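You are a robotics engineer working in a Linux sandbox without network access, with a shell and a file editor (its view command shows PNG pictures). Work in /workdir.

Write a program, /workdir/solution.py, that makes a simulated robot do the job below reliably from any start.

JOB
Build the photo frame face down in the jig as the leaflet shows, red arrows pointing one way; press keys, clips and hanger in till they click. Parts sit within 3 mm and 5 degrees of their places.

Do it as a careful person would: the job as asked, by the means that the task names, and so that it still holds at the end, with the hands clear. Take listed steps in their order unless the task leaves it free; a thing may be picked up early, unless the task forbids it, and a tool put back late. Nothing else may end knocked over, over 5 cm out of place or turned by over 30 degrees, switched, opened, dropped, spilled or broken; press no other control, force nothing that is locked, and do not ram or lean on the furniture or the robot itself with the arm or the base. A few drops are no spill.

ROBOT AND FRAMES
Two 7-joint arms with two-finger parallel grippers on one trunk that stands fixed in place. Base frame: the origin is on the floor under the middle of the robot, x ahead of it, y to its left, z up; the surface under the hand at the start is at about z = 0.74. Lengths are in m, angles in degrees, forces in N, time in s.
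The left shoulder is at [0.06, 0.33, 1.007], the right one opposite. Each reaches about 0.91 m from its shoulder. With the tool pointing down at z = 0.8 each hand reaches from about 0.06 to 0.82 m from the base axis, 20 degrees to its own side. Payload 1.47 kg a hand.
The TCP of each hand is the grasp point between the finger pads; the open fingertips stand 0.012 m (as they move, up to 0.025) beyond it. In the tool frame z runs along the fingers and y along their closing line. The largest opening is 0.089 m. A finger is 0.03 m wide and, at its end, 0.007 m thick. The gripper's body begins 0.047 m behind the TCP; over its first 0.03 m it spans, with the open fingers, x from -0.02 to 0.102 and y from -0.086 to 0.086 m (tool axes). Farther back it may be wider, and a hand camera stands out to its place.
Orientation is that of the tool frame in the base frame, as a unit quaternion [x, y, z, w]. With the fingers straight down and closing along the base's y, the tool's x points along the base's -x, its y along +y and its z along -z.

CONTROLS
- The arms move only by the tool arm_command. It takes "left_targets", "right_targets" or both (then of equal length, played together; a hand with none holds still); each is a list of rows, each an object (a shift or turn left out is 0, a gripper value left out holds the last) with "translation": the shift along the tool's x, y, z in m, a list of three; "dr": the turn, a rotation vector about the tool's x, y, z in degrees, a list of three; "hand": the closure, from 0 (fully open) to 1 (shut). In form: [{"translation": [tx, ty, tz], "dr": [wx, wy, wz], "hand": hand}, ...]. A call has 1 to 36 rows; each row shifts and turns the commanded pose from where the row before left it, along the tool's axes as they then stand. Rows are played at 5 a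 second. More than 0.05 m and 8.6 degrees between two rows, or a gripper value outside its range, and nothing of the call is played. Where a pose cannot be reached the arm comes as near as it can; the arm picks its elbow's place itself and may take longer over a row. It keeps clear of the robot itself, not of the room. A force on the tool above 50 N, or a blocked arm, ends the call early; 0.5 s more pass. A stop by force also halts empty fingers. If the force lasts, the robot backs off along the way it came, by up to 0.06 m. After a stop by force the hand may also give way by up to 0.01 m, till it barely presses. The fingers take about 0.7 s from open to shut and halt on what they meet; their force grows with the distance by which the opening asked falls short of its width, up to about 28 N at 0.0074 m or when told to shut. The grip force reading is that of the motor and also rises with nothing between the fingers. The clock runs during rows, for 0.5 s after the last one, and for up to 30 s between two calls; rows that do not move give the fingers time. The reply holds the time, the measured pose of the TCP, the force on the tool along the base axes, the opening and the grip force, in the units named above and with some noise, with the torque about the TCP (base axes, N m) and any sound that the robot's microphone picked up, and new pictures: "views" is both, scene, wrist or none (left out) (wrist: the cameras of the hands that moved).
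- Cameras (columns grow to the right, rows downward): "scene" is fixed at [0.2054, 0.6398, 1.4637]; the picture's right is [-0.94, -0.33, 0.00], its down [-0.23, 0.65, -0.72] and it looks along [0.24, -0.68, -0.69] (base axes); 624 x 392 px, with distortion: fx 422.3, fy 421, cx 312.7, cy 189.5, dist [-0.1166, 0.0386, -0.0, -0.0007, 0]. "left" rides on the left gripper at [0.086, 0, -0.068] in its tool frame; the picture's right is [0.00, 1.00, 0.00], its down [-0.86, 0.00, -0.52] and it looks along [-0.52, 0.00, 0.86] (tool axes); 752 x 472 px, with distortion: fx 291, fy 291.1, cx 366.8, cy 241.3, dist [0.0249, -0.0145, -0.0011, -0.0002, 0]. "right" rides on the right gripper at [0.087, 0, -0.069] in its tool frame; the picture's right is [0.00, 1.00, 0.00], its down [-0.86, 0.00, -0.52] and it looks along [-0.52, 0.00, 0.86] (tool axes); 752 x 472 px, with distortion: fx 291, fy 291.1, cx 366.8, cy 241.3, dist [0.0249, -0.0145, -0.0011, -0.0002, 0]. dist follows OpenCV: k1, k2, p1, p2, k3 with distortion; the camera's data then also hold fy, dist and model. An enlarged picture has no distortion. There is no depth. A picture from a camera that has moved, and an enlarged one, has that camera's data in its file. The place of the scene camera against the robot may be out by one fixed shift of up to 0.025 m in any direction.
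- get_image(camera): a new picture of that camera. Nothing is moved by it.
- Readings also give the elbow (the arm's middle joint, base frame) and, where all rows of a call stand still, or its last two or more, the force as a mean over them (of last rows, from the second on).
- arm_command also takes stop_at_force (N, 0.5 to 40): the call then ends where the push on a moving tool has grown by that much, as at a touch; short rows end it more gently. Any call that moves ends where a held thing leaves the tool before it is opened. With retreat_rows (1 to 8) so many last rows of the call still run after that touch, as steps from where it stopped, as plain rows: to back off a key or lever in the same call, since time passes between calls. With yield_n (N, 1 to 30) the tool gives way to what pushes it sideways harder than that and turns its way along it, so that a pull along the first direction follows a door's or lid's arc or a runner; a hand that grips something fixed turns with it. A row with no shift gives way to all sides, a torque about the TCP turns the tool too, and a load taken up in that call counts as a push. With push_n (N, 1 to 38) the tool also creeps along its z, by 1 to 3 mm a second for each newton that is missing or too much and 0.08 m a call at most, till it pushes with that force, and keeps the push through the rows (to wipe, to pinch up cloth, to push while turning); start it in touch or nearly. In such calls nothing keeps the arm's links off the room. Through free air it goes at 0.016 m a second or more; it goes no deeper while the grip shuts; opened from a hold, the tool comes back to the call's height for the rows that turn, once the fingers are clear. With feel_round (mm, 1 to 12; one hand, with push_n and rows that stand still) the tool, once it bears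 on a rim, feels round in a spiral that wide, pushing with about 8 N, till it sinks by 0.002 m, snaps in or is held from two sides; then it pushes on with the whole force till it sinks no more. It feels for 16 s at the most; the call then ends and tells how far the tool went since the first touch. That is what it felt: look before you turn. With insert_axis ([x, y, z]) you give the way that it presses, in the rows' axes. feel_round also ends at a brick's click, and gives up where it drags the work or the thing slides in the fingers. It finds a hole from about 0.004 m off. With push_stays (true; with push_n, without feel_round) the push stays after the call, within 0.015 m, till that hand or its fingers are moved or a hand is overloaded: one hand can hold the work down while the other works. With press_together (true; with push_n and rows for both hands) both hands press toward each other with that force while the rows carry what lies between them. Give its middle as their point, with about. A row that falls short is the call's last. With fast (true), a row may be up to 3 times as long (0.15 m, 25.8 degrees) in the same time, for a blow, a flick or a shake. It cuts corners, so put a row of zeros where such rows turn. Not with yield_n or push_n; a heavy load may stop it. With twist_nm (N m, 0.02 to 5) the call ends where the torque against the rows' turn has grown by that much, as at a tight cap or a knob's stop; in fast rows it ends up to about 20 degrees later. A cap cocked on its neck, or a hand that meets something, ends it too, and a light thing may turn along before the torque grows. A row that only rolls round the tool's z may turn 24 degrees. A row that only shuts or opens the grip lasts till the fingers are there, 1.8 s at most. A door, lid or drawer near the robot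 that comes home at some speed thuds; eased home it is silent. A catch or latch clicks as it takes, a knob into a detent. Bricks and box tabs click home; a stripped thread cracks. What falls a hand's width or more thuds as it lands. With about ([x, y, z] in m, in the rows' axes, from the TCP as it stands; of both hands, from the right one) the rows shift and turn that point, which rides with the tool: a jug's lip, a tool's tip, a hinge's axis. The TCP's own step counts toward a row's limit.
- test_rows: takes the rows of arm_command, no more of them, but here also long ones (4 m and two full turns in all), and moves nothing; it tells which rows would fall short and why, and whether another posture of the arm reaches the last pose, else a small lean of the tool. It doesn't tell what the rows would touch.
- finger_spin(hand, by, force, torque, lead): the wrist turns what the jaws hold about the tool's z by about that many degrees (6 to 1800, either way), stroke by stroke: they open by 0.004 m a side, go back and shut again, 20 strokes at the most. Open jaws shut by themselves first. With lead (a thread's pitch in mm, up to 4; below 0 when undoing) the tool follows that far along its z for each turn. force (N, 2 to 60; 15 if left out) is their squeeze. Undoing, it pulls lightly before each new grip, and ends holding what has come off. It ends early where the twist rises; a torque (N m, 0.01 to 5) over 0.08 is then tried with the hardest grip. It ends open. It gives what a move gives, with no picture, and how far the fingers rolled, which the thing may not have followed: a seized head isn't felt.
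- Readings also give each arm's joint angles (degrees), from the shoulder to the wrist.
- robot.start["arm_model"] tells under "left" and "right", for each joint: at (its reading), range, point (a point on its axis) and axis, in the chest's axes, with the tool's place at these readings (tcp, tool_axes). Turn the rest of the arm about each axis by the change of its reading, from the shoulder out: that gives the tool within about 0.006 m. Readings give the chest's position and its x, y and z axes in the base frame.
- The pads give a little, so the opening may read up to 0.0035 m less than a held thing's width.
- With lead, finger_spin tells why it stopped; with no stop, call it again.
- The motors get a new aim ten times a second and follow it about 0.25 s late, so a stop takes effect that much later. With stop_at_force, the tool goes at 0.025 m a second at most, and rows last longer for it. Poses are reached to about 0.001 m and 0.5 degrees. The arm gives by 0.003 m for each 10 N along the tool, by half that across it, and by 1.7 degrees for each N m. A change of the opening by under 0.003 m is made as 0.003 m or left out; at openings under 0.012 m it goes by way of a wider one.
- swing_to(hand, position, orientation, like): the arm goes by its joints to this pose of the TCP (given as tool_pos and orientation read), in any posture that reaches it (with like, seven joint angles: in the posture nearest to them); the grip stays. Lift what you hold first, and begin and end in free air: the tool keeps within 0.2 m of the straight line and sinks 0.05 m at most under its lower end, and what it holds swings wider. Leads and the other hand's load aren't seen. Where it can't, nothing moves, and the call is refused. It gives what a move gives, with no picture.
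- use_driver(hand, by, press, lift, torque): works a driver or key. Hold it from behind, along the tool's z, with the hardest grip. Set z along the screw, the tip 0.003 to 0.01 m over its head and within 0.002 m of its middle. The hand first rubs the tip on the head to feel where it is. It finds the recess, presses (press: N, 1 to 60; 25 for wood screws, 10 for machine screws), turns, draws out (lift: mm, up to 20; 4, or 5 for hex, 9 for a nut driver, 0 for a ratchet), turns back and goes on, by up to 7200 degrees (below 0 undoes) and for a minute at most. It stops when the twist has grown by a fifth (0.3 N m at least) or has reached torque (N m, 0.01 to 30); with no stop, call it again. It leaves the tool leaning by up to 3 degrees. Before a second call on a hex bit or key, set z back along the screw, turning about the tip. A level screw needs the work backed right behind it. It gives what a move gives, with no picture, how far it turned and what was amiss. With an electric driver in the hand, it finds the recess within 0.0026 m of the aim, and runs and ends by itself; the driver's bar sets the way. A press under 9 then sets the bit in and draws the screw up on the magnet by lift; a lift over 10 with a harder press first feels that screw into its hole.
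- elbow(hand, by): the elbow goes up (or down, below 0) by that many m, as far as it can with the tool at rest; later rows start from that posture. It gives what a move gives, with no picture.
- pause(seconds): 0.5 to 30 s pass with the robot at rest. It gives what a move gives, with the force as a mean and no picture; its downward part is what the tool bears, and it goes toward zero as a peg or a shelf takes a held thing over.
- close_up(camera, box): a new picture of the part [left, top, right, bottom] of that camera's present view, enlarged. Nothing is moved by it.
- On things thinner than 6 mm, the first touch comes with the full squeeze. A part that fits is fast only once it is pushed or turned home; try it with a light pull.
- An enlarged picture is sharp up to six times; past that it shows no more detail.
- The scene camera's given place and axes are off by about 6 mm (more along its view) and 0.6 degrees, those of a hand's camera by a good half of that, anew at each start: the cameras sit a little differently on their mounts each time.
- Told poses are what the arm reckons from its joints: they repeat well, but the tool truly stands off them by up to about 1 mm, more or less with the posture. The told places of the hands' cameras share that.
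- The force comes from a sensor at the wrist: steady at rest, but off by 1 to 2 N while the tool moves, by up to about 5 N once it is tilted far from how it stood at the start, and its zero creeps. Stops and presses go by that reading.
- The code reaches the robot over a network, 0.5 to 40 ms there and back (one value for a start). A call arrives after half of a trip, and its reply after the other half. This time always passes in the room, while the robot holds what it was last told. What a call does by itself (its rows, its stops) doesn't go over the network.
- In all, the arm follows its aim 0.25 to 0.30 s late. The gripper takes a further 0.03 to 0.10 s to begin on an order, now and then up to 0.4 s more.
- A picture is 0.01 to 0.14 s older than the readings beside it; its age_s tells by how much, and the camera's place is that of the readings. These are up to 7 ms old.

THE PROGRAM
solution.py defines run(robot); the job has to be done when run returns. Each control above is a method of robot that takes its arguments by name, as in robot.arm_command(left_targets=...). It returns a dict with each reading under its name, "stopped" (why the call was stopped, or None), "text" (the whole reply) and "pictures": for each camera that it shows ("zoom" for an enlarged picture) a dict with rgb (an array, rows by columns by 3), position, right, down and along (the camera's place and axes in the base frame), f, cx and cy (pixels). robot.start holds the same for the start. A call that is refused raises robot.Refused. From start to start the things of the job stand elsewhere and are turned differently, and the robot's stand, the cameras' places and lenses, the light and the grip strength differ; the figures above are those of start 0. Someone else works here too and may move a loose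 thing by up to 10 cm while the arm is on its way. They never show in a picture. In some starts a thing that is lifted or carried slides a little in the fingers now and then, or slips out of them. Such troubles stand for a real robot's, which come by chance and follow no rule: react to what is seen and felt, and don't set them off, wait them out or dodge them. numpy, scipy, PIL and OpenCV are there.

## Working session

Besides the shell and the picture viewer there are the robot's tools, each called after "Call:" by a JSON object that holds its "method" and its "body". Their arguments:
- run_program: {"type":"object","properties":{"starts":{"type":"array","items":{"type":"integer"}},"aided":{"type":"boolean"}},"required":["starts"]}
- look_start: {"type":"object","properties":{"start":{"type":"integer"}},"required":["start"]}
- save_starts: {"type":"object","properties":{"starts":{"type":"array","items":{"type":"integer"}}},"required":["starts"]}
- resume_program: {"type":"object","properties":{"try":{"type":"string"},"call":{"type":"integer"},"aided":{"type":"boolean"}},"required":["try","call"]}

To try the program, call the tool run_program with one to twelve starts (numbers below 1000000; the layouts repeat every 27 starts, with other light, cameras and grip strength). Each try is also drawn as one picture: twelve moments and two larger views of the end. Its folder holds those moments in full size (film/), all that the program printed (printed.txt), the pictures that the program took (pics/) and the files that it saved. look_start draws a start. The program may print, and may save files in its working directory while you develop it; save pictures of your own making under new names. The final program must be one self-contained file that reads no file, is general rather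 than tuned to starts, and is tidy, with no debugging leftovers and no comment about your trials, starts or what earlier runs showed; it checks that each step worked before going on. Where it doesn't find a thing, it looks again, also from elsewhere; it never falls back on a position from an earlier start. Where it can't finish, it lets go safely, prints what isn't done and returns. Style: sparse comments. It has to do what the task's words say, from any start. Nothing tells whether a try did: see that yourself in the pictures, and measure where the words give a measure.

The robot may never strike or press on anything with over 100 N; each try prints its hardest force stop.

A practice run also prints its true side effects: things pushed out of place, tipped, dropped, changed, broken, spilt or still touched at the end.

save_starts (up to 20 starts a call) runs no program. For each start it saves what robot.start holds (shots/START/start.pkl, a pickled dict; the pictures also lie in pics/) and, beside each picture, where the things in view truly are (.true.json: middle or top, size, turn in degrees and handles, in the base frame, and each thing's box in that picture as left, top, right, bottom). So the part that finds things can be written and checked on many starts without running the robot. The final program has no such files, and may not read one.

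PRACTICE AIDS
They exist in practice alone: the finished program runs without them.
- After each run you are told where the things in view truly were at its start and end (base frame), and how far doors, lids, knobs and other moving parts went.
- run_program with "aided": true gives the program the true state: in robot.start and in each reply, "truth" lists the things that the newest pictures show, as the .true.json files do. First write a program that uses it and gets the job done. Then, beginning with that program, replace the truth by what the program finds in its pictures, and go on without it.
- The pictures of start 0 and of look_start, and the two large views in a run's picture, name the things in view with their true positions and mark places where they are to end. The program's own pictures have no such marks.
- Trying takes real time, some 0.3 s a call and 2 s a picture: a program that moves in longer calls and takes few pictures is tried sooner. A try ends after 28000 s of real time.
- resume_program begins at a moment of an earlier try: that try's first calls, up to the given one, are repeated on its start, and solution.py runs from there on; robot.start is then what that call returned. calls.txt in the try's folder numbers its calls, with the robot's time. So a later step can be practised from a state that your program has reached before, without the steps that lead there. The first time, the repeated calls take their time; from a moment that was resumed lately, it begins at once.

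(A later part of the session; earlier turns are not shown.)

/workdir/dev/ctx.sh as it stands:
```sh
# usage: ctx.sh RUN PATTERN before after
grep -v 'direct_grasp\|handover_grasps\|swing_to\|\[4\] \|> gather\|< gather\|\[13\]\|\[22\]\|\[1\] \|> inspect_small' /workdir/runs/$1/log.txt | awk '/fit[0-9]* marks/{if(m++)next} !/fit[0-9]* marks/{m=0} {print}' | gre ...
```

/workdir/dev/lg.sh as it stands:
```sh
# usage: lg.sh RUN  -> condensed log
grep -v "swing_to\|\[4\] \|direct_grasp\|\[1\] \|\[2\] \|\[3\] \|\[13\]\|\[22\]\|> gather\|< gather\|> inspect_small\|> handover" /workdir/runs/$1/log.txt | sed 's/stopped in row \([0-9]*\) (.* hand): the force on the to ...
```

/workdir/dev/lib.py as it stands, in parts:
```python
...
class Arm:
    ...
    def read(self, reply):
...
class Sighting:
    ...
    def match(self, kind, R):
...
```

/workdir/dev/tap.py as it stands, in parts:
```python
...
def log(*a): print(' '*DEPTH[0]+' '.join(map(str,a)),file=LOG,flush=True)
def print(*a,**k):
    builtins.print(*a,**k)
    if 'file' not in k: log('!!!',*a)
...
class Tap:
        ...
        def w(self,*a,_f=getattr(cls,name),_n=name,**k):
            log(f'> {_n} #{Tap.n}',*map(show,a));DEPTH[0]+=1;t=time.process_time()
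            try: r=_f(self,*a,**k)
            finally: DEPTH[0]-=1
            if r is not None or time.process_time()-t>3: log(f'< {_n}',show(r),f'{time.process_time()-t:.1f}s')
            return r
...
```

Call:
{"method": "run_program", "body": {"starts": [243,245,246,249,250,255,256,260,263,266,267,269]}}

```text
start 243: the program ran to its end; ended at 1955 s after 1171 calls; force stops 0; side effects: none; picture: runs/046_start243/film.png
truly, at the start (base frame, m): short frame rail middle [0.555, 0.155, 0.759], turned 0.0 degrees; long frame rail middle [0.555, 0.083, 0.759], turned 0.0 degrees; short frame rail middle [0.555, 0.227, 0.759], turned 0.0 degrees; long frame rail middle [0.555, 0.299, 0.759], turned 0.0 degrees; small glass pane middle [0.63, -0.297, 0.775], turned 0.0 degrees; mounted photo middle [0.5, -0.297, 0.775], turned 0.0 degrees; photo back middle [0.57, -0.452, 0.776], turned -90.0 degrees; bow tie key middle [0.511, 0.342, 0.755], turned -149.0 degrees; back clip middle [0.334, 0.028, 0.745], turned 136.0 degrees; bow tie key middle [0.377, 0.052, 0.755], turned 133.0 degrees; back clip middle [0.334, -0.396, 0.745], turned -170.0 degrees; bow tie key middle [0.379, 0.261, 0.755], turned -180.0 degrees; back clip middle [0.426, -0.48, 0.754], turned 168.0 degrees; bow tie key middle [0.407, 0.323, 0.755], turned -90.0 degrees; back clip middle [0.485, -0.458, 0.754], turned -148.0 degrees; toothed brass hanger middle [0.663, -0.413, 0.754], turned 42.0 degrees
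truly, at the end (base frame, m): short frame rail middle [0.635, -0.082, 0.768], turned -90.0 degrees; long frame rail middle [0.547, -0.146, 0.768], turned 180.0 degrees; short frame rail middle [0.458, -0.082, 0.768], turned 90.0 degrees; long frame rail middle [0.547, -0.018, 0.768], turned 0.0 degrees; small glass pane middle [0.547, -0.083, 0.771], turned 90.0 degrees; mounted photo middle [0.547, -0.082, 0.773], turned -90.0 degrees; photo back middle [0.546, -0.083, 0.776], turned -90.0 degrees; bow tie key middle [0.455, -0.015, 0.772], turned 91.0 degrees; back clip middle [0.547, -0.136, 0.78], turned -180.0 degrees; bow tie key middle [0.638, -0.149, 0.772], turned 90.0 degrees; back clip middle [0.547, -0.028, 0.78], turned 0.0 degrees; bow tie key middle [0.639, -0.015, 0.772], turned 0.0 degrees; back clip middle [0.468, -0.082, 0.78], turned 90.0 degrees; bow tie key middle [0.455, -0.149, 0.772], turned 0.0 degrees; back clip middle [0.625, -0.082, 0.78], turned -90.0 degrees; toothed brass hanger middle [0.596, -0.083, 0.779], turned 91.0 degrees
Looking again: the short rail does not go in.
Looking again: the fingers did not close on the clip.
The frame is built.
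calls 1171 pics 171 t 1955 cpu 62 real 2097

start 245: the program ran to its end; ended at 2139 s after 1212 calls; force stops 0; side effects: none; picture: runs/046_start245/film.png
truly, at the start (base frame, m): short frame rail middle [0.455, 0.155, 0.759], turned 0.0 degrees; long frame rail middle [0.455, 0.083, 0.759], turned 0.0 degrees; short frame rail middle [0.52, 0.218, 0.759], turned 173.0 degrees; long frame rail middle [0.412, 0.364, 0.759], turned 130.0 degrees; small glass pane middle [0.53, -0.297, 0.775], turned 0.0 degrees; mounted photo middle [0.4, -0.297, 0.775], turned 0.0 degrees; photo back middle [0.47, -0.452, 0.776], turned -90.0 degrees; bow tie key middle [0.336, 0.136, 0.755], turned -129.0 degrees; back clip middle [0.258, -0.034, 0.746], turned -180.0 degrees; bow tie key middle [0.267, 0.36, 0.745], turned -9.0 degrees; back clip middle [0.37, -0.451, 0.754], turned -58.0 degrees; bow tie key middle [0.253, 0.267, 0.746], turned 113.0 degrees; back clip middle [0.434, -0.208, 0.754], turned -96.0 degrees; bow tie key middle [0.337, 0.238, 0.755], turned 15.0 degrees; back clip middle [0.301, -0.452, 0.764], turned 20.0 degrees; toothed brass hanger middle [0.247, -0.205, 0.744], turned -125.0 degrees
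truly, at the end (base frame, m): short frame rail middle [0.535, -0.082, 0.768], turned -90.0 degrees; long frame rail middle [0.446, -0.146, 0.768], turned -180.0 degrees; short frame rail middle [0.357, -0.082, 0.768], turned 90.0 degrees; long frame rail middle [0.446, -0.018, 0.768], turned 0.0 degrees; small glass pane middle [0.445, -0.083, 0.771], turned 90.0 degrees; mounted photo middle [0.447, -0.081, 0.773], turned -90.0 degrees; photo back middle [0.446, -0.081, 0.776], turned -90.0 degrees; bow tie key middle [0.538, -0.149, 0.772], turned -90.0 degrees; back clip middle [0.446, -0.028, 0.78], turned 0.0 degrees; bow tie key middle [0.354, -0.015, 0.772], turned 92.0 degrees; back clip middle [0.525, -0.082, 0.78], turned -90.0 degrees; bow tie key middle [0.354, -0.15, 0.772], turned 180.0 degrees; back clip middle [0.446, -0.136, 0.78], turned -180.0 degrees; bow tie key middle [0.538, -0.015, 0.772], turned 1.0 degrees; back clip middle [0.367, -0.082, 0.78], turned 90.0 degrees; toothed brass hanger middle [0.496, -0.081, 0.779], turned 90.0 degrees
The frame is built.
calls 1212 pics 171 t 2139 cpu 135 real 2315

start 246: the program ran to its end; ended at 2966 s after 1451 calls; force stops 0; side effects: photo clip on the floor; picture: runs/046_start246/film.png
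truly, at the start (base frame, m): short frame rail middle [0.605, 0.205, 0.759], turned 0.0 degrees; long frame rail middle [0.605, 0.133, 0.759], turned 0.0 degrees; short frame rail middle [0.605, 0.277, 0.759], turned 0.0 degrees; long frame rail middle [0.638, 0.391, 0.759], turned 179.0 degrees; small glass pane middle [0.68, -0.247, 0.775], turned 0.0 degrees; mounted photo middle [0.55, -0.247, 0.775], turned 0.0 degrees; photo back middle [0.62, -0.402, 0.776], turned -90.0 degrees; bow tie key middle [0.495, 0.257, 0.755], turned 106.0 degrees; back clip middle [0.383, -0.41, 0.745], turned 68.0 degrees; bow tie key middle [0.4, 0.111, 0.746], turned -116.0 degrees; back clip middle [0.471, -0.475, 0.741], turned -105.0 degrees; bow tie key middle [0.686, 0.332, 0.755], turned -81.0 degrees; back clip middle [0.718, -0.415, 0.754], turned 30.0 degrees; bow tie key middle [0.744, 0.135, 0.755], turned -61.0 degrees; back clip middle [0.515, -0.377, 0.754], turned -42.0 degrees; toothed brass hanger middle [0.402, -0.143, 0.75], turned -166.0 degrees
truly, at the end (base frame, m): short frame rail middle [0.684, -0.032, 0.768], turned -90.0 degrees; long frame rail middle [0.595, -0.096, 0.768], turned 180.0 degrees; short frame rail middle [0.507, -0.031, 0.768], turned 90.0 degrees; long frame rail middle [0.596, 0.032, 0.768], turned 0.0 degrees; small glass pane middle [0.595, -0.031, 0.771], turned 90.0 degrees; mounted photo middle [0.595, -0.032, 0.773], turned -90.0 degrees; photo back middle [0.595, -0.031, 0.776], turned -90.0 degrees; back clip middle [-0.215, -0.922, 0.005], turned 95.0 degrees; bow tie key middle [0.504, 0.036, 0.772], turned 91.0 degrees; back clip middle [0.674, -0.032, 0.78], turned -90.0 degrees; back clip middle [0.596, 0.022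, 0.78], turned 0.0 degrees; back clip middle [0.595, -0.086, 0.78], turned 180.0 degrees; toothed brass hanger middle [0.402, -0.145, 0.749], turned -167.0 degrees; peg holder middle [0.433, 0.548, 0.744], turned -90.0 degrees; keepsake plate middle [0.433, 0.588, 0.75], turned -90.0 degrees
Looking again: the clip slipped out.
Stopped: no clip is to be seen.
Not done: clip 4, hanger.
calls 1451 pics 286 t 2966 cpu 549 real 3103

start 249: the program ran to its end; ended at 1863 s after 1084 calls; force stops 0; side effects: none; picture: runs/046_start249/film.png
truly, at the start (base frame, m): short frame rail middle [0.455, 0.105, 0.759], turned 0.0 degrees; long frame rail middle [0.455, 0.033, 0.759], turned 0.0 degrees; short frame rail middle [0.455, 0.177, 0.759], turned 0.0 degrees; long frame rail middle [0.444, 0.278, 0.759], turned 173.0 degrees; small glass pane middle [0.53, -0.347, 0.775], turned 0.0 degrees; mounted photo middle [0.4, -0.347, 0.775], turned 0.0 degrees; photo back middle [0.47, -0.502, 0.776], turned -90.0 degrees; bow tie key middle [0.35, 0.116, 0.755], turned 180.0 degrees; back clip middle [0.248, -0.511, 0.745], turned -169.0 degrees; bow tie key middle [0.281, 0.202, 0.755], turned -25.0 degrees; back clip middle [0.56, -0.461, 0.754], turned -63.0 degrees; bow tie key middle [0.266, -0.069, 0.755], turned 145.0 degrees; back clip middle [0.231, -0.3, 0.745], turned 128.0 degrees; bow tie key middle [0.253, 0.113, 0.746], turned 32.0 degrees; back clip middle [0.275, -0.457, 0.754], turned 24.0 degrees; toothed brass hanger middle [0.336, -0.493, 0.754], turned -70.0 degrees
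truly, at the end (base frame, m): short frame rail middle [0.534, -0.132, 0.768], turned -90.0 degrees; long frame rail middle [0.445, -0.196, 0.768], turned 180.0 degrees; short frame rail middle [0.356, -0.132, 0.768], turned 90.0 degrees; long frame rail middle [0.445, -0.068, 0.768], turned 0.0 degrees; small glass pane middle [0.445, -0.132, 0.771], turned -90.0 degrees; mounted photo middle [0.446, -0.132, 0.773], turned -90.0 degrees; photo back middle [0.446, -0.132, 0.776], turned -90.0 degrees; bow tie key middle [0.537, -0.065, 0.772], turned 180.0 degrees; back clip middle [0.366, -0.132, 0.78], turned 89.0 degrees; bow tie key middle [0.353, -0.198, 0.772], turned 0.0 degrees; back clip middle [0.445, -0.078, 0.78], turned 0.0 degrees; bow tie key middle [0.537, -0.199, 0.772], turned -90.0 degrees; back clip middle [0.445, -0.186, 0.78], turned 180.0 degrees; bow tie key middle [0.353, -0.065, 0.772], turned 90.0 degrees; back clip middle [0.524, -0.132, 0.78], turned -90.0 degrees; toothed brass hanger middle [0.496, -0.132, 0.779], turned 90.0 degrees
The frame is built.
calls 1084 pics 155 t 1863 cpu 89 real 1960

start 250: the program ran to its end; ended at 2231 s after 1272 calls; force stops 0; side effects: none; picture: runs/046_start250/film.png
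truly, at the start (base frame, m): short frame rail middle [0.655, 0.255, 0.759], turned 0.0 degrees; long frame rail middle [0.606, 0.186, 0.759], turned 1.0 degrees; short frame rail middle [0.676, 0.325, 0.759], turned 9.0 degrees; long frame rail middle [0.655, 0.399, 0.759], turned 0.0 degrees; small glass pane middle [0.73, -0.197, 0.775], turned 0.0 degrees; mounted photo middle [0.6, -0.197, 0.775], turned 0.0 degrees; photo back middle [0.67, -0.352, 0.776], turned -90.0 degrees; bow tie key middle [0.472, 0.358, 0.755], turned 13.0 degrees; back clip middle [0.762, -0.316, 0.754], turned 54.0 degrees; bow tie key middle [0.569, 0.462, 0.745], turned -178.0 degrees; back clip middle [0.664, -0.105, 0.754], turned 76.0 degrees; bow tie key middle [0.472, 0.166, 0.755], turned -19.0 degrees; back clip middle [0.56, -0.312, 0.754], turned 57.0 degrees; bow tie key middle [0.542, 0.318, 0.755], turned 138.0 degrees; back clip middle [0.433, -0.409, 0.745], turned 173.0 degrees; toothed brass hanger middle [0.487, -0.417, 0.752], turned 87.0 degrees
truly, at the end (base frame, m): short frame rail middle [0.735, 0.017, 0.768], turned -90.0 degrees; long frame rail middle [0.646, -0.047, 0.768], turned 180.0 degrees; short frame rail middle [0.557, 0.018, 0.768], turned 90.0 degrees; long frame rail middle [0.646, 0.082, 0.768], turned 0.0 degrees; small glass pane middle [0.646, 0.018, 0.771], turned 90.0 degrees; mounted photo middle [0.645, 0.016, 0.773], turned -90.0 degrees; photo back middle [0.646, 0.016, 0.776], turned -90.0 degrees; back clip middle [0.725, 0.017, 0.78], turned -90.0 degrees; bow tie key middle [0.554, 0.085, 0.772], turned 90.0 degrees; back clip middle [0.646, -0.037, 0.78], turned 180.0 degrees; bow tie key middle [0.738, -0.05, 0.772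], turned -90.0 degrees; back clip middle [0.646, 0.072, 0.78], turned 0.0 degrees; bow tie key middle [0.738, 0.084, 0.772], turned -1.0 degrees; back clip middle [0.567, 0.017, 0.78], turned 90.0 degrees; toothed brass hanger middle [0.696, 0.016, 0.779], turned 90.0 degrees; keepsake button middle [0.483, 0.538, 0.75], turned -90.0 degrees
Looking again: the fingers met something on their way.
Looking again: the key was the wrong way up.
The frame is built.
calls 1266 pics 175 t 2231 cpu 152 real 2567

start 255: the program ran to its end; ended at 1932 s after 1113 calls; force stops 0; side effects: none; picture: runs/046_start255/film.png
truly, at the start (base frame, m): short frame rail middle [0.505, 0.205, 0.759], turned 0.0 degrees; long frame rail middle [0.505, 0.133, 0.759], turned 0.0 degrees; short frame rail middle [0.505, 0.277, 0.759], turned 0.0 degrees; long frame rail middle [0.531, 0.383, 0.759], turned -22.0 degrees; small glass pane middle [0.58, -0.247, 0.775], turned 0.0 degrees; mounted photo middle [0.45, -0.247, 0.775], turned 0.0 degrees; photo back middle [0.52, -0.402, 0.776], turned -90.0 degrees; bow tie key middle [0.306, 0.144, 0.746], turned -43.0 degrees; back clip middle [0.398, -0.192, 0.754], turned -10.0 degrees; bow tie key middle [0.322, 0.043, 0.755], turned 44.0 degrees; back clip middle [0.308, -0.448, 0.745], turned -33.0 degrees; bow tie key middle [0.366, 0.304, 0.755], turned 63.0 degrees; back clip middle [0.41, -0.384, 0.754], turned 170.0 degrees; bow tie key middle [0.362, 0.175, 0.755], turned 122.0 degrees; back clip middle [0.321, -0.177, 0.754], turned -10.0 degrees; toothed brass hanger middle [0.652, -0.303, 0.749], turned 47.0 degrees
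truly, at the end (base frame, m): short frame rail middle [0.585, -0.033, 0.768], turned -90.0 degrees; long frame rail middle [0.496, -0.097, 0.768], turned 180.0 degrees; short frame rail middle [0.407, -0.033, 0.768], turned 90.0 degrees; long frame rail middle [0.496, 0.032, 0.768], turned 0.0 degrees; small glass pane middle [0.497, -0.033, 0.771], turned 90.0 degrees; mounted photo middle [0.496, -0.032, 0.773], turned -90.0 degrees; photo back middle [0.496, -0.034, 0.776], turned -90.0 degrees; bow tie key middle [0.404, 0.034, 0.772], turned -90.0 degrees; back clip middle [0.496, 0.022, 0.78], turned 0.0 degrees; bow tie key middle [0.588, -0.1, 0.772], turned 88.0 degrees; back clip middle [0.417, -0.033, 0.78], turned 90.0 degrees; bow tie key middle [0.404, -0.1, 0.772], turned -1.0 degrees; back clip middle [0.575, -0.033, 0.78], turned -90.0 degrees; bow tie key middle [0.588, 0.035, 0.772], turned -1.0 degrees; back clip middle [0.496, -0.087, 0.78], turned 180.0 degrees; toothed brass hanger middle [0.546, -0.034, 0.779], turned 89.0 degrees
The frame is built.
calls 1113 pics 164 t 1932 cpu 115 real 2036

start 256: the program ran to its end; ended at 1948 s after 1129 calls; force stops 0; side effects: none; picture: runs/046_start256/film.png
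truly, at the start (base frame, m): short frame rail middle [0.655, 0.255, 0.759], turned 0.0 degrees; long frame rail middle [0.655, 0.183, 0.759], turned 0.0 degrees; short frame rail middle [0.655, 0.327, 0.759], turned 0.0 degrees; long frame rail middle [0.655, 0.399, 0.759], turned 0.0 degrees; small glass pane middle [0.73, -0.197, 0.775], turned 0.0 degrees; mounted photo middle [0.6, -0.197, 0.775], turned 0.0 degrees; photo back middle [0.67, -0.352, 0.776], turned -90.0 degrees; bow tie key middle [0.495, 0.174, 0.755], turned -165.0 degrees; back clip middle [0.444, -0.108, 0.745], turned 151.0 degrees; bow tie key middle [0.457, 0.367, 0.746], turned 147.0 degrees; back clip middle [0.581, -0.351, 0.754], turned 122.0 degrees; bow tie key middle [0.467, 0.447, 0.755], turned -71.0 degrees; back clip middle [0.576, -0.3, 0.754], turned -83.0 degrees; bow tie key middle [0.595, 0.445, 0.755], turned 17.0 degrees; back clip middle [0.441, -0.304, 0.748], turned -123.0 degrees; toothed brass hanger middle [0.56, -0.403, 0.754], turned -22.0 degrees
truly, at the end (base frame, m): short frame rail middle [0.734, 0.018, 0.768], turned -90.0 degrees; long frame rail middle [0.645, -0.046, 0.768], turned -180.0 degrees; short frame rail middle [0.556, 0.018, 0.768], turned 90.0 degrees; long frame rail middle [0.645, 0.082, 0.768], turned 0.0 degrees; small glass pane middle [0.645, 0.018, 0.771], turned 90.0 degrees; mounted photo middle [0.646, 0.017, 0.773], turned -90.0 degrees; photo back middle [0.645, 0.017, 0.776], turned -90.0 degrees; bow tie key middle [0.737, -0.049, 0.772], turned -91.0 degrees; back clip middle [0.645, 0.072, 0.78], turned 0.0 degrees; bow tie key middle [0.553, 0.085, 0.772], turned 90.0 degrees; back clip middle [0.566, 0.018, 0.78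], turned 90.0 degrees; bow tie key middle [0.553, -0.05, 0.772], turned -1.0 degrees; back clip middle [0.724, 0.018, 0.78], turned -90.0 degrees; bow tie key middle [0.737, 0.085, 0.772], turned 2.0 degrees; back clip middle [0.645, -0.036, 0.78], turned -180.0 degrees; toothed brass hanger middle [0.695, 0.017, 0.779], turned -90.0 degrees
Looking again: the short rail slipped out.
Looking again: the key slipped out.
The frame is built.
calls 1123 pics 163 t 1948 cpu 66 real 2074

start 260: the program ran to its end; ended at 1856 s after 1076 calls; force stops 0; side effects: none; picture: runs/046_start260/film.png
truly, at the start (base frame, m): short frame rail middle [0.455, 0.205, 0.759], turned 0.0 degrees; long frame rail middle [0.479, 0.144, 0.759], turned 1.0 degrees; short frame rail middle [0.503, 0.283, 0.759], turned -8.0 degrees; long frame rail middle [0.458, 0.384, 0.759], turned 161.0 degrees; small glass pane middle [0.53, -0.247, 0.775], turned 0.0 degrees; mounted photo middle [0.4, -0.247, 0.775], turned 0.0 degrees; photo back middle [0.47, -0.402, 0.776], turned -90.0 degrees; bow tie key middle [0.298, 0.379, 0.755], turned -48.0 degrees; back clip middle [0.287, -0.026, 0.754], turned -7.0 degrees; bow tie key middle [0.275, 0.181, 0.755], turned 151.0 degrees; back clip middle [0.238, 0.098, 0.745], turned -9.0 degrees; bow tie key middle [0.319, 0.175, 0.755], turned -110.0 degrees; back clip middle [0.327, -0.376, 0.754], turned -136.0 degrees; bow tie key middle [0.25, -0.074, 0.748], turned 80.0 degrees; back clip middle [0.237, -0.112, 0.745], turned 135.0 degrees; toothed brass hanger middle [0.272, -0.436, 0.752], turned -127.0 degrees
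truly, at the end (base frame, m): short frame rail middle [0.535, -0.032, 0.768], turned -90.0 degrees; long frame rail middle [0.446, -0.096, 0.768], turned 180.0 degrees; short frame rail middle [0.356, -0.031, 0.768], turned 90.0 degrees; long frame rail middle [0.446, 0.032, 0.768], turned 0.0 degrees; small glass pane middle [0.445, -0.032, 0.771], turned 90.0 degrees; mounted photo middle [0.446, -0.032, 0.773], turned -90.0 degrees; photo back middle [0.444, -0.032, 0.776], turned -90.0 degrees; bow tie key middle [0.354, -0.099, 0.772], turned -180.0 degrees; back clip middle [0.446, -0.086, 0.78], turned 179.0 degrees; bow tie key middle [0.538, 0.035, 0.772], turned 1.0 degrees; back clip middle [0.446, 0.022, 0.78], turned 0.0 degrees; bow tie key middle [0.538, -0.099, 0.772], turned 90.0 degrees; back clip middle [0.366, -0.031, 0.78], turned 90.0 degrees; bow tie key middle [0.354, 0.036, 0.772], turned 90.0 degrees; back clip middle [0.525, -0.032, 0.78], turned -90.0 degrees; toothed brass hanger middle [0.494, -0.032, 0.779], turned -91.0 degrees
Looking again: the fingers did not close on the hanger.
The frame is built.
calls 1076 pics 151 t 1856 cpu 68 real 1951

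start 263: the program ran to its end; ended at 2265 s after 1313 calls; force stops 0; side effects: none; picture: runs/046_start263/film.png
truly, at the start (base frame, m): short frame rail middle [0.405, 0.205, 0.759], turned 0.0 degrees; long frame rail middle [0.405, 0.133, 0.759], turned 0.0 degrees; short frame rail middle [0.405, 0.277, 0.759], turned 0.0 degrees; long frame rail middle [0.475, 0.364, 0.759], turned -164.0 degrees; small glass pane middle [0.48, -0.247, 0.775], turned 0.0 degrees; mounted photo middle [0.35, -0.247, 0.775], turned 0.0 degrees; photo back middle [0.42, -0.402, 0.776], turned -90.0 degrees; bow tie key middle [0.32, 0.346, 0.755], turned -63.0 degrees; back clip middle [0.341, -0.472, 0.748], turned -92.0 degrees; bow tie key middle [0.189, 0.177, 0.745], turned -144.0 degrees; back clip middle [0.204, -0.068, 0.745], turned -58.0 degrees; bow tie key middle [0.296, 0.275, 0.755], turned -120.0 degrees; back clip middle [0.179, -0.433, 0.745], turned 69.0 degrees; bow tie key middle [0.444, 0.092, 0.755], turned -178.0 degrees; back clip middle [0.291, -0.399, 0.754], turned -143.0 degrees; toothed brass hanger middle [0.255, -0.412, 0.761], turned -90.0 degrees
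truly, at the end (base frame, m): short frame rail middle [0.485, -0.032, 0.768], turned -90.0 degrees; long frame rail middle [0.396, -0.096, 0.768], turned -180.0 degrees; short frame rail middle [0.306, -0.032, 0.768], turned 90.0 degrees; long frame rail middle [0.395, 0.032, 0.768], turned 0.0 degrees; small glass pane middle [0.395, -0.032, 0.771], turned 90.0 degrees; mounted photo middle [0.395, -0.032, 0.773], turned -90.0 degrees; photo back middle [0.396, -0.031, 0.776], turned -90.0 degrees; bow tie key middle [0.304, -0.099, 0.772], turned -179.0 degrees; back clip middle [0.396, -0.086, 0.78], turned -180.0 degrees; bow tie key middle [0.303, 0.035, 0.772], turned 90.0 degrees; back clip middle [0.395, 0.022, 0.78], turned 0.0 degrees; bow tie key middle [0.487, 0.035, 0.772], turned 180.0 degrees; back clip middle [0.316, -0.032, 0.78], turned 90.0 degrees; back clip middle [0.475, -0.032, 0.78], turned -90.0 degrees; toothed brass hanger middle [0.446, -0.031, 0.779], turned 90.0 degrees; keepsake button middle [0.233, 0.488, 0.75], turned -90.0 degrees
Looking again: the key was the wrong way up.
The frame is built.
calls 1313 pics 176 t 2265 cpu 79 real 2467

start 266: the program ran to its end; ended at 1007 s after 520 calls; force stops 0; side effects: none; picture: runs/046_start266/film.png
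truly, at the start (base frame, m): short frame rail middle [0.455, 0.155, 0.759], turned 0.0 degrees; long frame rail middle [0.245, 0.013, 0.75], turned 90.0 degrees; short frame rail middle [0.501, 0.226, 0.759], turned 16.0 degrees; long frame rail middle [0.455, 0.299, 0.759], turned 0.0 degrees; small glass pane middle [0.53, -0.297, 0.775], turned 0.0 degrees; mounted photo middle [0.4, -0.297, 0.775], turned 0.0 degrees; photo back middle [0.47, -0.452, 0.776], turned -90.0 degrees; bow tie key middle [0.255, 0.288, 0.746], turned -69.0 degrees; back clip middle [0.618, -0.354, 0.745], turned -157.0 degrees; bow tie key middle [0.394, 0.07, 0.755], turned -149.0 degrees; back clip middle [0.322, -0.374, 0.761], turned 100.0 degrees; bow tie key middle [0.583, 0.102, 0.755], turned 16.0 degrees; back clip middle [0.469, -0.267, 0.754], turned -151.0 degrees; bow tie key middle [0.456, 0.092, 0.755], turned -91.0 degrees; back clip middle [0.553, -0.39, 0.754], turned -101.0 degrees; toothed brass hanger middle [0.374, -0.399, 0.754], turned -54.0 degrees
truly, at the end (base frame, m): short frame rail middle [0.455, 0.155, 0.759], turned 0.0 degrees; long frame rail middle [0.445, -0.146, 0.768], turned -180.0 degrees; short frame rail middle [0.501, 0.226, 0.759], turned 16.0 degrees; long frame rail middle [0.397, 0.044, 0.767], turned -2.0 degrees; small glass pane middle [0.53, -0.297, 0.775], turned 0.0 degrees; mounted photo middle [0.4, -0.297, 0.775], turned 0.0 degrees; photo back middle [0.47, -0.452, 0.776], turned -90.0 degrees; bow tie key middle [0.255, 0.288, 0.746], turned -69.0 degrees; back clip middle [0.618, -0.354, 0.745], turned -157.0 degrees; bow tie key middle [0.394, 0.07, 0.755], turned -149.0 degrees; back clip middle [0.322, -0.374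, 0.76], turned 100.0 degrees; bow tie key middle [0.583, 0.102, 0.755], turned 16.0 degrees; back clip middle [0.469, -0.267, 0.754], turned -151.0 degrees; bow tie key middle [0.456, 0.092, 0.755], turned -91.0 degrees; back clip middle [0.553, -0.39, 0.754], turned -101.0 degrees; toothed brass hanger middle [0.374, -0.399, 0.754], turned -53.0 degrees
Looking again: the fingers met something on their way.
Looking again: the long rail slipped out.
Looking again: no way to take the long rail.
Looking again: no way to take the long rail.
Looking again: no way to take the long rail.
Looking again: no way to take the long rail.
Looking again: no way to take the long rail.
Looking again: no way to take the long rail.
Looking again: no way to take the long rail.
Looking again: no way to take the long rail.
Looking again: no way to take the long rail.
Looking again: no way to take the long rail.
Stopped: too many attempts failed.
Not done: long rail 2, short rail 3, short rail 4, key 1, key 2, key 3, key 4, glass, photo, back, clip 1, clip 2, clip 3, clip 4, hanger.
calls 516 pics 130 t 1007 cpu 217 real 909

start 267: the program ran to its end; ended at 2129 s after 1237 calls; force stops 0; side effects: none; picture: runs/046_start267/film.png
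truly, at the start (base frame, m): short frame rail middle [0.455, 0.105, 0.759], turned 0.0 degrees; long frame rail middle [0.503, 0.013, 0.759], turned -170.0 degrees; short frame rail middle [0.522, 0.184, 0.759], turned -176.0 degrees; long frame rail middle [0.585, 0.272, 0.759], turned 175.0 degrees; small glass pane middle [0.53, -0.347, 0.775], turned 0.0 degrees; mounted photo middle [0.4, -0.347, 0.775], turned 0.0 degrees; photo back middle [0.47, -0.502, 0.776], turned -90.0 degrees; bow tie key middle [0.25, 0.014, 0.745], turned -102.0 degrees; bow tie key middle [0.337, 0.227, 0.755], turned 178.0 degrees; back clip middle [0.256, -0.023, 0.745], turned -19.0 degrees; bow tie key middle [0.295, 0.014, 0.755], turned 97.0 degrees; back clip middle [0.308, -0.555, 0.754], turned 91.0 degrees; bow tie key middle [0.349, 0.191, 0.755], turned -40.0 degrees; toothed brass hanger middle [0.582, -0.473, 0.754], turned -69.0 degrees; joining jig middle [0.445, -0.132, 0.76], turned -90.0 degrees; photo frame job board middle [0.43, -0.132, 0.757], turned -90.0 degrees
truly, at the end (base frame, m): short frame rail middle [0.535, -0.132, 0.768], turned -90.0 degrees; long frame rail middle [0.445, -0.196, 0.768], turned 180.0 degrees; short frame rail middle [0.356, -0.132, 0.768], turned 90.0 degrees; long frame rail middle [0.446, -0.068, 0.768], turned 0.0 degrees; small glass pane middle [0.445, -0.133, 0.771], turned -90.0 degrees; mounted photo middle [0.447, -0.131, 0.773], turned -90.0 degrees; photo back middle [0.447, -0.131, 0.776], turned -90.0 degrees; bow tie key middle [0.354, -0.065, 0.772], turned -89.0 degrees; back clip middle [0.525, -0.132, 0.78], turned -90.0 degrees; bow tie key middle [0.353, -0.199, 0.772], turned 0.0 degrees; back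 clip middle [0.445, -0.186, 0.78], turned 179.0 degrees; bow tie key middle [0.538, -0.199, 0.772], turned 90.0 degrees; back clip middle [0.366, -0.132, 0.78], turned 89.0 degrees; bow tie key middle [0.538, -0.065, 0.772], turned 178.0 degrees; back clip middle [0.446, -0.078, 0.78], turned 0.0 degrees; toothed brass hanger middle [0.497, -0.131, 0.779], turned -90.0 degrees
Looking again: the key was the wrong way up.
The frame is built.
calls 1237 pics 172 t 2129 cpu 97 real 2318

start 269: the program ran to its end; ended at 2325 s after 1362 calls; force stops 0; side effects: none; picture: runs/046_start269/film.png
truly, at the start (base frame, m): short frame rail middle [0.555, 0.155, 0.759], turned 0.0 degrees; long frame rail middle [0.555, 0.083, 0.759], turned 0.0 degrees; short frame rail middle [0.604, 0.246, 0.759], turned -162.0 degrees; long frame rail middle [0.508, 0.366, 0.755], turned 167.0 degrees; small glass pane middle [0.63, -0.297, 0.775], turned 0.0 degrees; mounted photo middle [0.5, -0.297, 0.775], turned 0.0 degrees; photo back middle [0.57, -0.452, 0.776], turned -90.0 degrees; bow tie key middle [0.381, 0.108, 0.755], turned -83.0 degrees; back clip middle [0.614, -0.209, 0.754], turned -71.0 degrees; bow tie key middle [0.495, 0.27, 0.755], turned 22.0 degrees; back clip middle [0.44, -0.267, 0.754], turned 162.0 degrees; bow tie key middle [0.354, 0.327, 0.746], turned 151.0 degrees; back clip middle [0.342, -0.433, 0.745], turned 159.0 degrees; bow tie key middle [0.451, 0.253, 0.755], turned 98.0 degrees; back clip middle [0.376, -0.066, 0.754], turned -6.0 degrees; toothed brass hanger middle [0.353, -0.246, 0.744], turned 66.0 degrees
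truly, at the end (base frame, m): short frame rail middle [0.635, -0.081, 0.768], turned -90.0 degrees; long frame rail middle [0.545, -0.017, 0.768], turned 0.0 degrees; short frame rail middle [0.456, -0.081, 0.768], turned 90.0 degrees; long frame rail middle [0.546, -0.145, 0.768], turned 180.0 degrees; small glass pane middle [0.545, -0.081, 0.771], turned 90.0 degrees; mounted photo middle [0.545, -0.081, 0.773], turned -90.0 degrees; photo back middle [0.545, -0.082, 0.776], turned -90.0 degrees; bow tie key middle [0.638, -0.148, 0.772], turned -90.0 degrees; back clip middle [0.546, -0.135, 0.78], turned -180.0 degrees; bow tie key middle [0.637, -0.014, 0.772], turned 1.0 degrees; back clip middle [0.625, -0.081, 0.78], turned -90.0 degrees; bow tie key middle [0.453, -0.014, 0.772], turned 90.0 degrees; back clip middle [0.466, -0.081, 0.78], turned 89.0 degrees; bow tie key middle [0.454, -0.148, 0.772], turned 0.0 degrees; back clip middle [0.545, -0.027, 0.78], turned 0.0 degrees; toothed brass hanger middle [0.595, -0.081, 0.779], turned -90.0 degrees
Looking again: the fingers did not close on the key.
Looking again: the clip slipped out.
Looking again: the clip is not where it was.
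Looking again: the clip slipped out.
The frame is built.
calls 1362 pics 211 t 2325 cpu 108 real 2465
```

```bash
cd /workdir; bash dev/ctx.sh 046_start246 'clip slipped' 22 8 | cut -c1-220; echo ------; bash dev/lg.sh 046_start266 | grep -v "inspect_small" | sed -n 1,60p
```

```text
 # 855 l [3.5] [553.3 -14.5 866.2] [1.9, -2.9, 4.7] 0.0108 
 shut 0.0048 [1.9 -3. 4.7]
> put_small #862 left T[0. 61. 30.]
 fit151 marks [v125 v126] 0.99 [-0.27 0.41 -0.3 ] [-0.01 0.05 -0.09] 
 fit158 clip [v127] 0.68 [0.09 0.08 -0.01] [0.11 -0.09 0.02] 
 fit159 clip [v127] 0.65 [0.64 -0.18 0.02] [-0.21 -0.24 -0.51] 
 pecks clip left 1 [0.7 0.4 0.7]
 push True [-2.3, 1.4, 24.4] [-0.2 -0.7 1.1] [-0.4 0.2 1.9]
< put_small True 0.4s
> pick #882 <clip [-212. -378. -4.] up [0.96 -0.07 -0.28] > <G right w3.4 0.62 z[-0.96 0. 0.28] in[18.12 0. 21.53]>
 fit163 clip [v128 v129] 0.92 [-0.12 0.27 -0.31] [0.41 -0.53 0.05] 
 fit164 clip [v128 v129] 0.92 [-0.13 0.26 -0.27] [0.4 -0.5 0.05] 
 fit165 clip [v128 v129] 0.92 [-1.41 0.26 -0.29] [0.4 -0.5 0.06] 
 fit166 clip [v128 v129] 0.92 [-0.76 -0.85 -0.32] [0.41 -0.5 0.06] 
 fit167 clip [v128 v129] 0.92 [0.52 -0.86 -0.28] [0.4 -0.5 0.06] 
 fit168 clip [v128 v129] 0.92 [1.16 0.25 -0.25] [0.4 -0.5 0.05] 
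 fit170 clip [v128 v129] 0.70 [-0.7 0.94 -1.68] [1.09 -0.67 0.07] 
 # 895 r [3.5] [390.1 -391.6 766. ] [-0.5, 0.9, 0.6] 0.0099 STOP12
 shut 0.0032 [-0.5 0.5 0.2]
 # 899 r [12] [390.2 -391.2 775.5] [-0.4, 0.7, 0.1] 0.0032 
> hand_over #900 <G right w3.4 0.62 z[-0.96 0. 0.28] in[18.12 0. 21.53]> <G left w4.9 1.64 z[0. -0.17 -0.98] in[5.07 0. 29.45]> T[560. -37. 849.]
 # 901 r [] [433.2 -309.4 827.7] [-0.5, 0.8, 0.4] 0.0 heard: thud, thud|stopped in row 9 (right hand): the held thing left the tool
!!! Looking again: the clip slipped out.
 < inspect_small None 15.7s
 < inspect_small None 15.2s
 < inspect_small None 14.8s
 < inspect_small None 15.6s
 < inspect_small None 15.4s
 < inspect_small None 14.8s
 < inspect_small None 15.5s
 < inspect_small None 15.5s
------
> locate #0
 > calibrate #9
 < calibrate True 0.1s
 > calibrate #22
 < calibrate True 0.1s
< locate None 3.1s
 > inspect_flat #33 [10. 237. 11.] [long rail short rail]
 > inspect_flat #39 [-14. 380. 12.] [long rail short rail]
 > inspect_flat #48 [33. 409. 6.] [long rail short rail]
 > inspect_flat #54 [9. 417. -8.] [long rail short rail]
 < inspect_flat None 4.2s
 > inspect_flat #63 [-201. 95. 2.] [long rail short rail]
> inspect_flat #70 [85. -215. 26.] [glass] T[531. -297. 774.]
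> inspect_flat #77 [-45. -215. 26.] [photo] T[400. -297. 773.]
> inspect_flat #83 [25. -370. 27.] [back] T[470. -452. 773.]
> pick #141 <long rail [-200. 95. 2.] up [0. -0.01 1. ] > <G left w30.0 1.83 z[0. 0. -1.] in[0. -3. 38.67]>
 fit0 long rail [v42 v43] 1.00 [-0.06 0.09 -0.47] [-0.31 0.09 -0.06] 
 # 153 l [3.5] [241.8 12.5 778.4] [0.0, 0.0, 0.0] 0.0352 
 shut 0.03 [-0.5 0.7 1.1]
 # 157 l [12] [241.3 13.1 788.2] [0.3, 0.4, -0.9] 0.03 
> put_rail #158 left T[0. -64. 10.]
 fit1 marks [v44 v45] 0.96 [-0.43 0.1 -0.14] [-0. 0.01 0.06] 
 fit8 long rail [v46] 0.95 [0.07 -0.04 0.46] [-0.07 -0.36 0.01] 
 # 171 l [5] [445.1 -151.2 810.4] [-0.3, 0.7, -0.5] 0.03 
 # 172 l [5] [445.6 -148.8 808.5] [0.2, 0.2, -0.7] 0.03 
 # 173 l [5] [445.4 -148.8 796.7] [0.3, 0.7, 0.8] 0.03 STOP15
< put_rail True 0.3s
> pick #176 <long rail [11. 381. 11.] up [-0. 0.01 1. ] > <G left w30.0 1.82 z[0. 0. -1.] in[-0. 3. 38.67]>
 fit9 long rail [v47 v48] 0.99 [-0.12 0.49 -0.4 ] [-0.15 -0.49 -0.1 ] 
 # 188 l [3.5] [455.5 301.9 793.5] [0.0, 0.5, 1.0] 0.0364 STOP11
!!! Looking again: the fingers met something on their way.
> inspect_fallen #191 [11. 381. 11.] long rail
< inspect_fallen <long rail [-75. 388. 10.] up [-0. 0.02 1. ] > 5.3s
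> pick #197 <long rail [-75. 388. 10.] up [-0. 0.02 1. ] > <G left w30.0 1.80 z[0. 0. -1.] in[-0. 3. 38.67]>
 fit10 long rail [v51 v52] 0.99 [-0.04 0.13 0.28] [-0.17 -0.31 0.01] 
 # 208 l [3.5] [369.8 308.4 788. ] [0.0, 0.6, 0.0] 0.036 
 shut 0.03 [-0.2 0.4 0.2]
 # 212 l [12] [370.8 309.4 796.2] [0.0, 0.5, -0.6] 0.03 
> put_rail #213 left T[0. 64. 10.]
 # 214 l [] [396.1 -15.3 852.9] [0.3, 0.4, 0.4] 0.0 stopped in row 11 (left hand): the held thing left the tool
!!! Looking again: the long rail slipped out.
> inspect_fallen #215 [-50. 64. 15.] long rail
< inspect_fallen None 21.1s
 > inspect_flat #224 [-39. 128. -5.] [long rail short rail]
 > inspect_flat #232 [-42. 116. 22.] [long rail short rail]
 < inspect_flat None 4.4s
 > inspect_flat #240 [-112. 3. 4.] [long rail short rail]
 > inspect_flat #266 [-259. 98. 10.] [long rail short rail]
 > inspect_flat #274 [-266. 145. 7.] [long rail short rail]
 < inspect_flat None 5.1s
 > inspect_flat #284 [-260. 178. 6.] [long rail short rail]
 # 291 l [] [47.1 72.8 932.5] [0.3, 0.7, 0.4] 0.0888 left hand out of reach, approached as far as the arm can: row 2 (row 2: the arm would meet the robot's body; short by 0.002 m and 7.0 degrees)
 > inspect_flat #293 [-244. 94. -9.] [long rail short rail]
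 # 294 l [] [47.1 72.8 932.6] [0.3, 0.6, 0.4] 0.0888 left hand out of reach, approached as far as the arm can: row 1 (row 1: the arm would meet the robot's body; short by 0.002 m and 3.0 degrees)
 # 295 l [] [47.1 72.8 932.6] [0.3, 0.5, 0.3] 0.0888 left hand out of reach, approached as far as the arm can: row 1 (row 1: the arm would meet the robot's body; short by 0.002 m and 3.0 degrees)
 # 296 l [] [47.1 72.8 932.6] [0.3, 0.5, 0.3] 0.0888 left hand out of reach, approached as far as the arm can: row 1 (row 1: the arm would meet the robot's body; short by 0.002 m and 3.0 degrees)
 # 297 l [] [47.1 72.8 932.6] [0.4, 0.7, 0.1] 0.0888 left hand out of reach, approached as far as the arm can: row 1 (row 1: the arm would meet the robot's body; short by 0.003 m and 3.0 degrees)
 # 298 l [] [47.1 72.8 932.6] [0.2, 0.6, 0.4] 0.0888 left hand out of reach, approached as far as the arm can: row 1 (row 1: the arm would meet the robot's body; short by 0.011 m and 2.0 degrees)
 # 299 l [] [47.1 72.8 932.6] [0.4, 0.6, 0.4] 0.0888 left hand out of reach, approached as far as the arm can: row 1 (row 1: the arm would meet the robot's body; short by 0.014 m and 2.0 degrees)
 # 303 l [] [47. 72.7 1042.8] [0.1, 0.6, 0.0] 0.0888 left hand out of reach, approached as far as the arm can: row 6 (row 6: the arm would meet the robot's body; short by 0.008 m and 0.0 degrees)
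```

```bash
cd /workdir; cat > dev/slips.py <<'E'
import glob,re,sys
import numpy as np
np.set_printoptions(precision=0,suppress=True)
def vec(s): return np.array(s.split(),float)
for f in sorted(glob.glob('/workdir/runs/0[2-9][0-9]_start*/log.txt')):
    if int(f.split('/')[-2][:3])<26: continue
    L=open(f).read().split('\n');calls={}
    for l in open(f.replace('log.txt','calls.txt')):
        p=l.split()
        if len(p)>2 and p[0].isdigit(): calls[int(p[0])]=float(p[1])
    for i,l in enumerate(L):
        if 'slipped out' in l:
            j=next((j for j in range(i,0,-1) if re.match(r'\s*> (pick|take_sheet)',L[j])),None)
            if j is None: continue
            lift=next((x for x in L[j:i] if '[12]' in x),None);stop=next((x for x in L[j:i][::-1] if 'left the tool' in x),None)
            g=re.search(r'w([\d.]+)',L[j]);ho=any('> hand_over' in x for x in L[j:i]);put=any('> put_' in x for x in L[j:i])
            def pos(x): m=re.search(r'# (\d+) \w +\[[\d. ]*\] \[([^\]]*)\]',x);return int(m[1]),vec(m[2])
            s=''
            if lift and stop:
                (a,P),(b,Q)=pos(lift),pos(stop);s=f"calls+{b-a} dt {calls.get(b,0)-calls.get(a,0):.1f} moved {Q-P} z{Q[2]:.0f} {'thud' if 'thud' in stop else ''} row {re.search(r'in row (.d*.)',stop)[1] if 'in row' in stop else ''}"
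            nx=next((x for x in L[i:] if re.match(r'\s*< inspect_(small|fallen) <',x) or x.startswith('> pick')),'')
            ex=next((x for x in L[i:i+3] if re.match(r'\s*> inspect_(small|fallen)',x)),'')
            def p3(x):
                m=re.search(r'\[([-\d. ]+)\]',x);return vec(m[1]) if m else np.zeros(3)*np.nan
            print(f.split('/')[-2],l.split('the ')[1].split(' slipped')[0],g and g[1],'HO'*ho,'PUT'*put,s,'| from',p3(L[j]),'exp',p3(ex),'found',p3(nx))
E
python3 dev/slips.py | cut -c1-200
```

```text
028_start118 key 9.7  PUT  | from [-80. 390.   5.] exp [ 36. 145.   5.] found [ -3. 216.   9.]
028_start121 long rail 30.0  PUT  | from [ 10. 165.  11.] exp [nan nan nan] found [ 11. 381.  11.]
028_start121 long rail 30.0  PUT  | from [ 11. 381.  11.] exp [nan nan nan] found [ -4. -69.  26.]
028_start121 short rail 30.0  PUT  | from [ 10. 309.  11.] exp [nan nan nan] found [-20. 192.  11.]
029_start138 clip 3.4 HO PUT  | from [-142.  180.    5.] exp [-2. 53.  5.] found [ 18. -22.  33.]
029_start138 clip 3.4 HO   | from [-213. -378.   -2.] exp [-173. -325.    5.] found [-200. -392.   -4.]
029_start140 long rail 30.0  PUT  | from [ 10. 165.  10.] exp [nan nan nan] found [ 10. 381.  10.]
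029_start140 long rail 30.0    | from [ 10. 381.  10.] exp [nan nan nan] found [36. -4. 19.]
029_start140 clip 3.4 HO PUT  | from [ -97. -376.    5.] exp [-99.   8.   5.] found [-81.   6.  34.]
029_start145 clip 3.4 HO   | from [-201. -280.    1.] exp [-131. -161.    5.] found [-146. -215.   16.]
029_start145 clip 3.4    | from [-146. -215.   16.] exp [-146. -215.    5.] found [-135. -220.   15.]
029_start151 clip 3.4 HO PUT  | from [-176. -312.    5.] exp [-72.   4.   5.] found [-72.  -2.  16.]
029_start152 clip 3.4 HO   | from [-208.  -80.   -4.] exp [-130.  -55.    5.] found [-159.  -56.    5.]
029_start153 key 9.7 HO   | from [-74. 140.   7.] exp [-67. 121.   5.] found [-68. 118.   7.]
029_start153 clip 3.4 HO PUT  | from [ -59. -155.    5.] exp [-4. -3.  5.] found [-61. -28.  26.]
029_start154 short rail 30.0    | from [ 10. 309.  11.] exp [nan nan nan] found [ 10. 312.  10.]
029_start154 hanger 46.0 HO   | from [-150. -418.    4.] exp [-103. -258.    5.] found [ -76. -287.    5.]
029_start158 clip 4.9    | from [-125. -292.   12.] exp [-122. -293.    5.] found [-135. -290.   15.]
029_start159 long rail 30.0  PUT  | from [140. 405.  11.] exp [nan nan nan] found [29. 51. 26.]
029_start159 short rail 30.0    | from [  9. 237.  11.] exp [nan nan nan] found [ 77. 316.  10.]
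030_start163 clip 3.4 HO   | from [ 119. -386.    4.] exp [  78. -281.    5.] found [  97. -344.    5.]
030_start178 short rail 30.0  PUT  | from [ 11. 310.  11.] exp [nan nan nan] found [ -9. 244.  11.]
030_start178 key 9.7  PUT  | from [-143.  381.    6.] exp [-127.  -32.   14.] found [-149.  -12.    5.]
030_start178 clip 4.9    | from [-147.  177.    6.] exp [-148.  176.    5.] found [-157.  193.    5.]
030_start185 short rail 30.0  PUT  | from [ 56. 308.  11.] exp [nan nan nan] found [nan nan nan]
032_start201 short rail 30.0    | from [ 10. 309.  10.] exp [ 10. 309.   4.] found [ 10. 309.  11.]
032_start202 clip 3.4    | from [-203. -126.   -3.] exp [-203. -128.   -4.] found [-183. -125.    4.]
032_start208 clip 26.8    | from [-132. -342.    5.] exp [-132. -339.    4.] found [-128. -344.    4.]
032_start212 clip 4.9  PUT  | from [-123. -292.   11.] exp [ -75. -178.    4.] found [  47. -130.    5.]
038_start218 long rail 30.0  PUT calls+2 dt 4.4 moved [  -8. -197.   43.] z839  row 12 | from [-34. 446.  11.] exp [-41. 245.  25.] found [nan nan nan]
038_start239 clip 4.9   calls+5 dt 14.9 moved [14. 92. 92.] z879  row 14 | from [-127. -291.   12.] exp [nan nan nan] found [ -92. -199.    5.]
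038_start239 clip 3.4 HO PUT calls+25 dt 36.2 moved [-20. 185.  87.] z872  row 8  | from [  23. -184.    6.] exp [20. -3. 34.] found [-74.  -4.  34.]
038_start239 clip 19.1   calls+2 dt 4.4 moved [ 32. 263.  90.] z873  row 11 | from [ -93. -198.    4.] exp [-60.  64.  35.] found [-12.  -2.  34.]
046_start246 clip 3.4 HO  calls+2 dt 4.0 moved [43. 82. 52.] z828 thud row 9  | from [-212. -378.   -4.] exp [-152. -292.   15.] found [-124. -444.   -7.]
046_start256 short rail 30.0  PUT calls+2 dt 3.5 moved [ -41. -146.   43.] z841  row 6  | from [ 10. 310.  10.] exp [-30. 165.   4.] found [-13. 225.  10.]
046_start256 key 9.7  PUT calls+2 dt 4.2 moved [  28. -255.   44.] z833  row 11 | from [-179.  429.    7.] exp [-147.  170.    4.] found [-202.  171.   -1.]
046_start266 long rail 30.0  PUT calls+2 dt 4.2 moved [  25. -325.   57.] z853  row 11 | from [-75. 388.  10.] exp [-50.  64.  15.] found [  0. -64.  19.]
046_start269 clip 3.4 HO PUT calls+23 dt 35.2 moved [-94. 131.  72.] z861  row 5  | from [  69. -128.    5.] exp [-31.  -1.  34.] found [-154.  -11.    5.]
046_start269 clip 3.4    | from [-170.   16.    5.] exp [-169.   16.    4.] found [-144.   -3.    5.]
```

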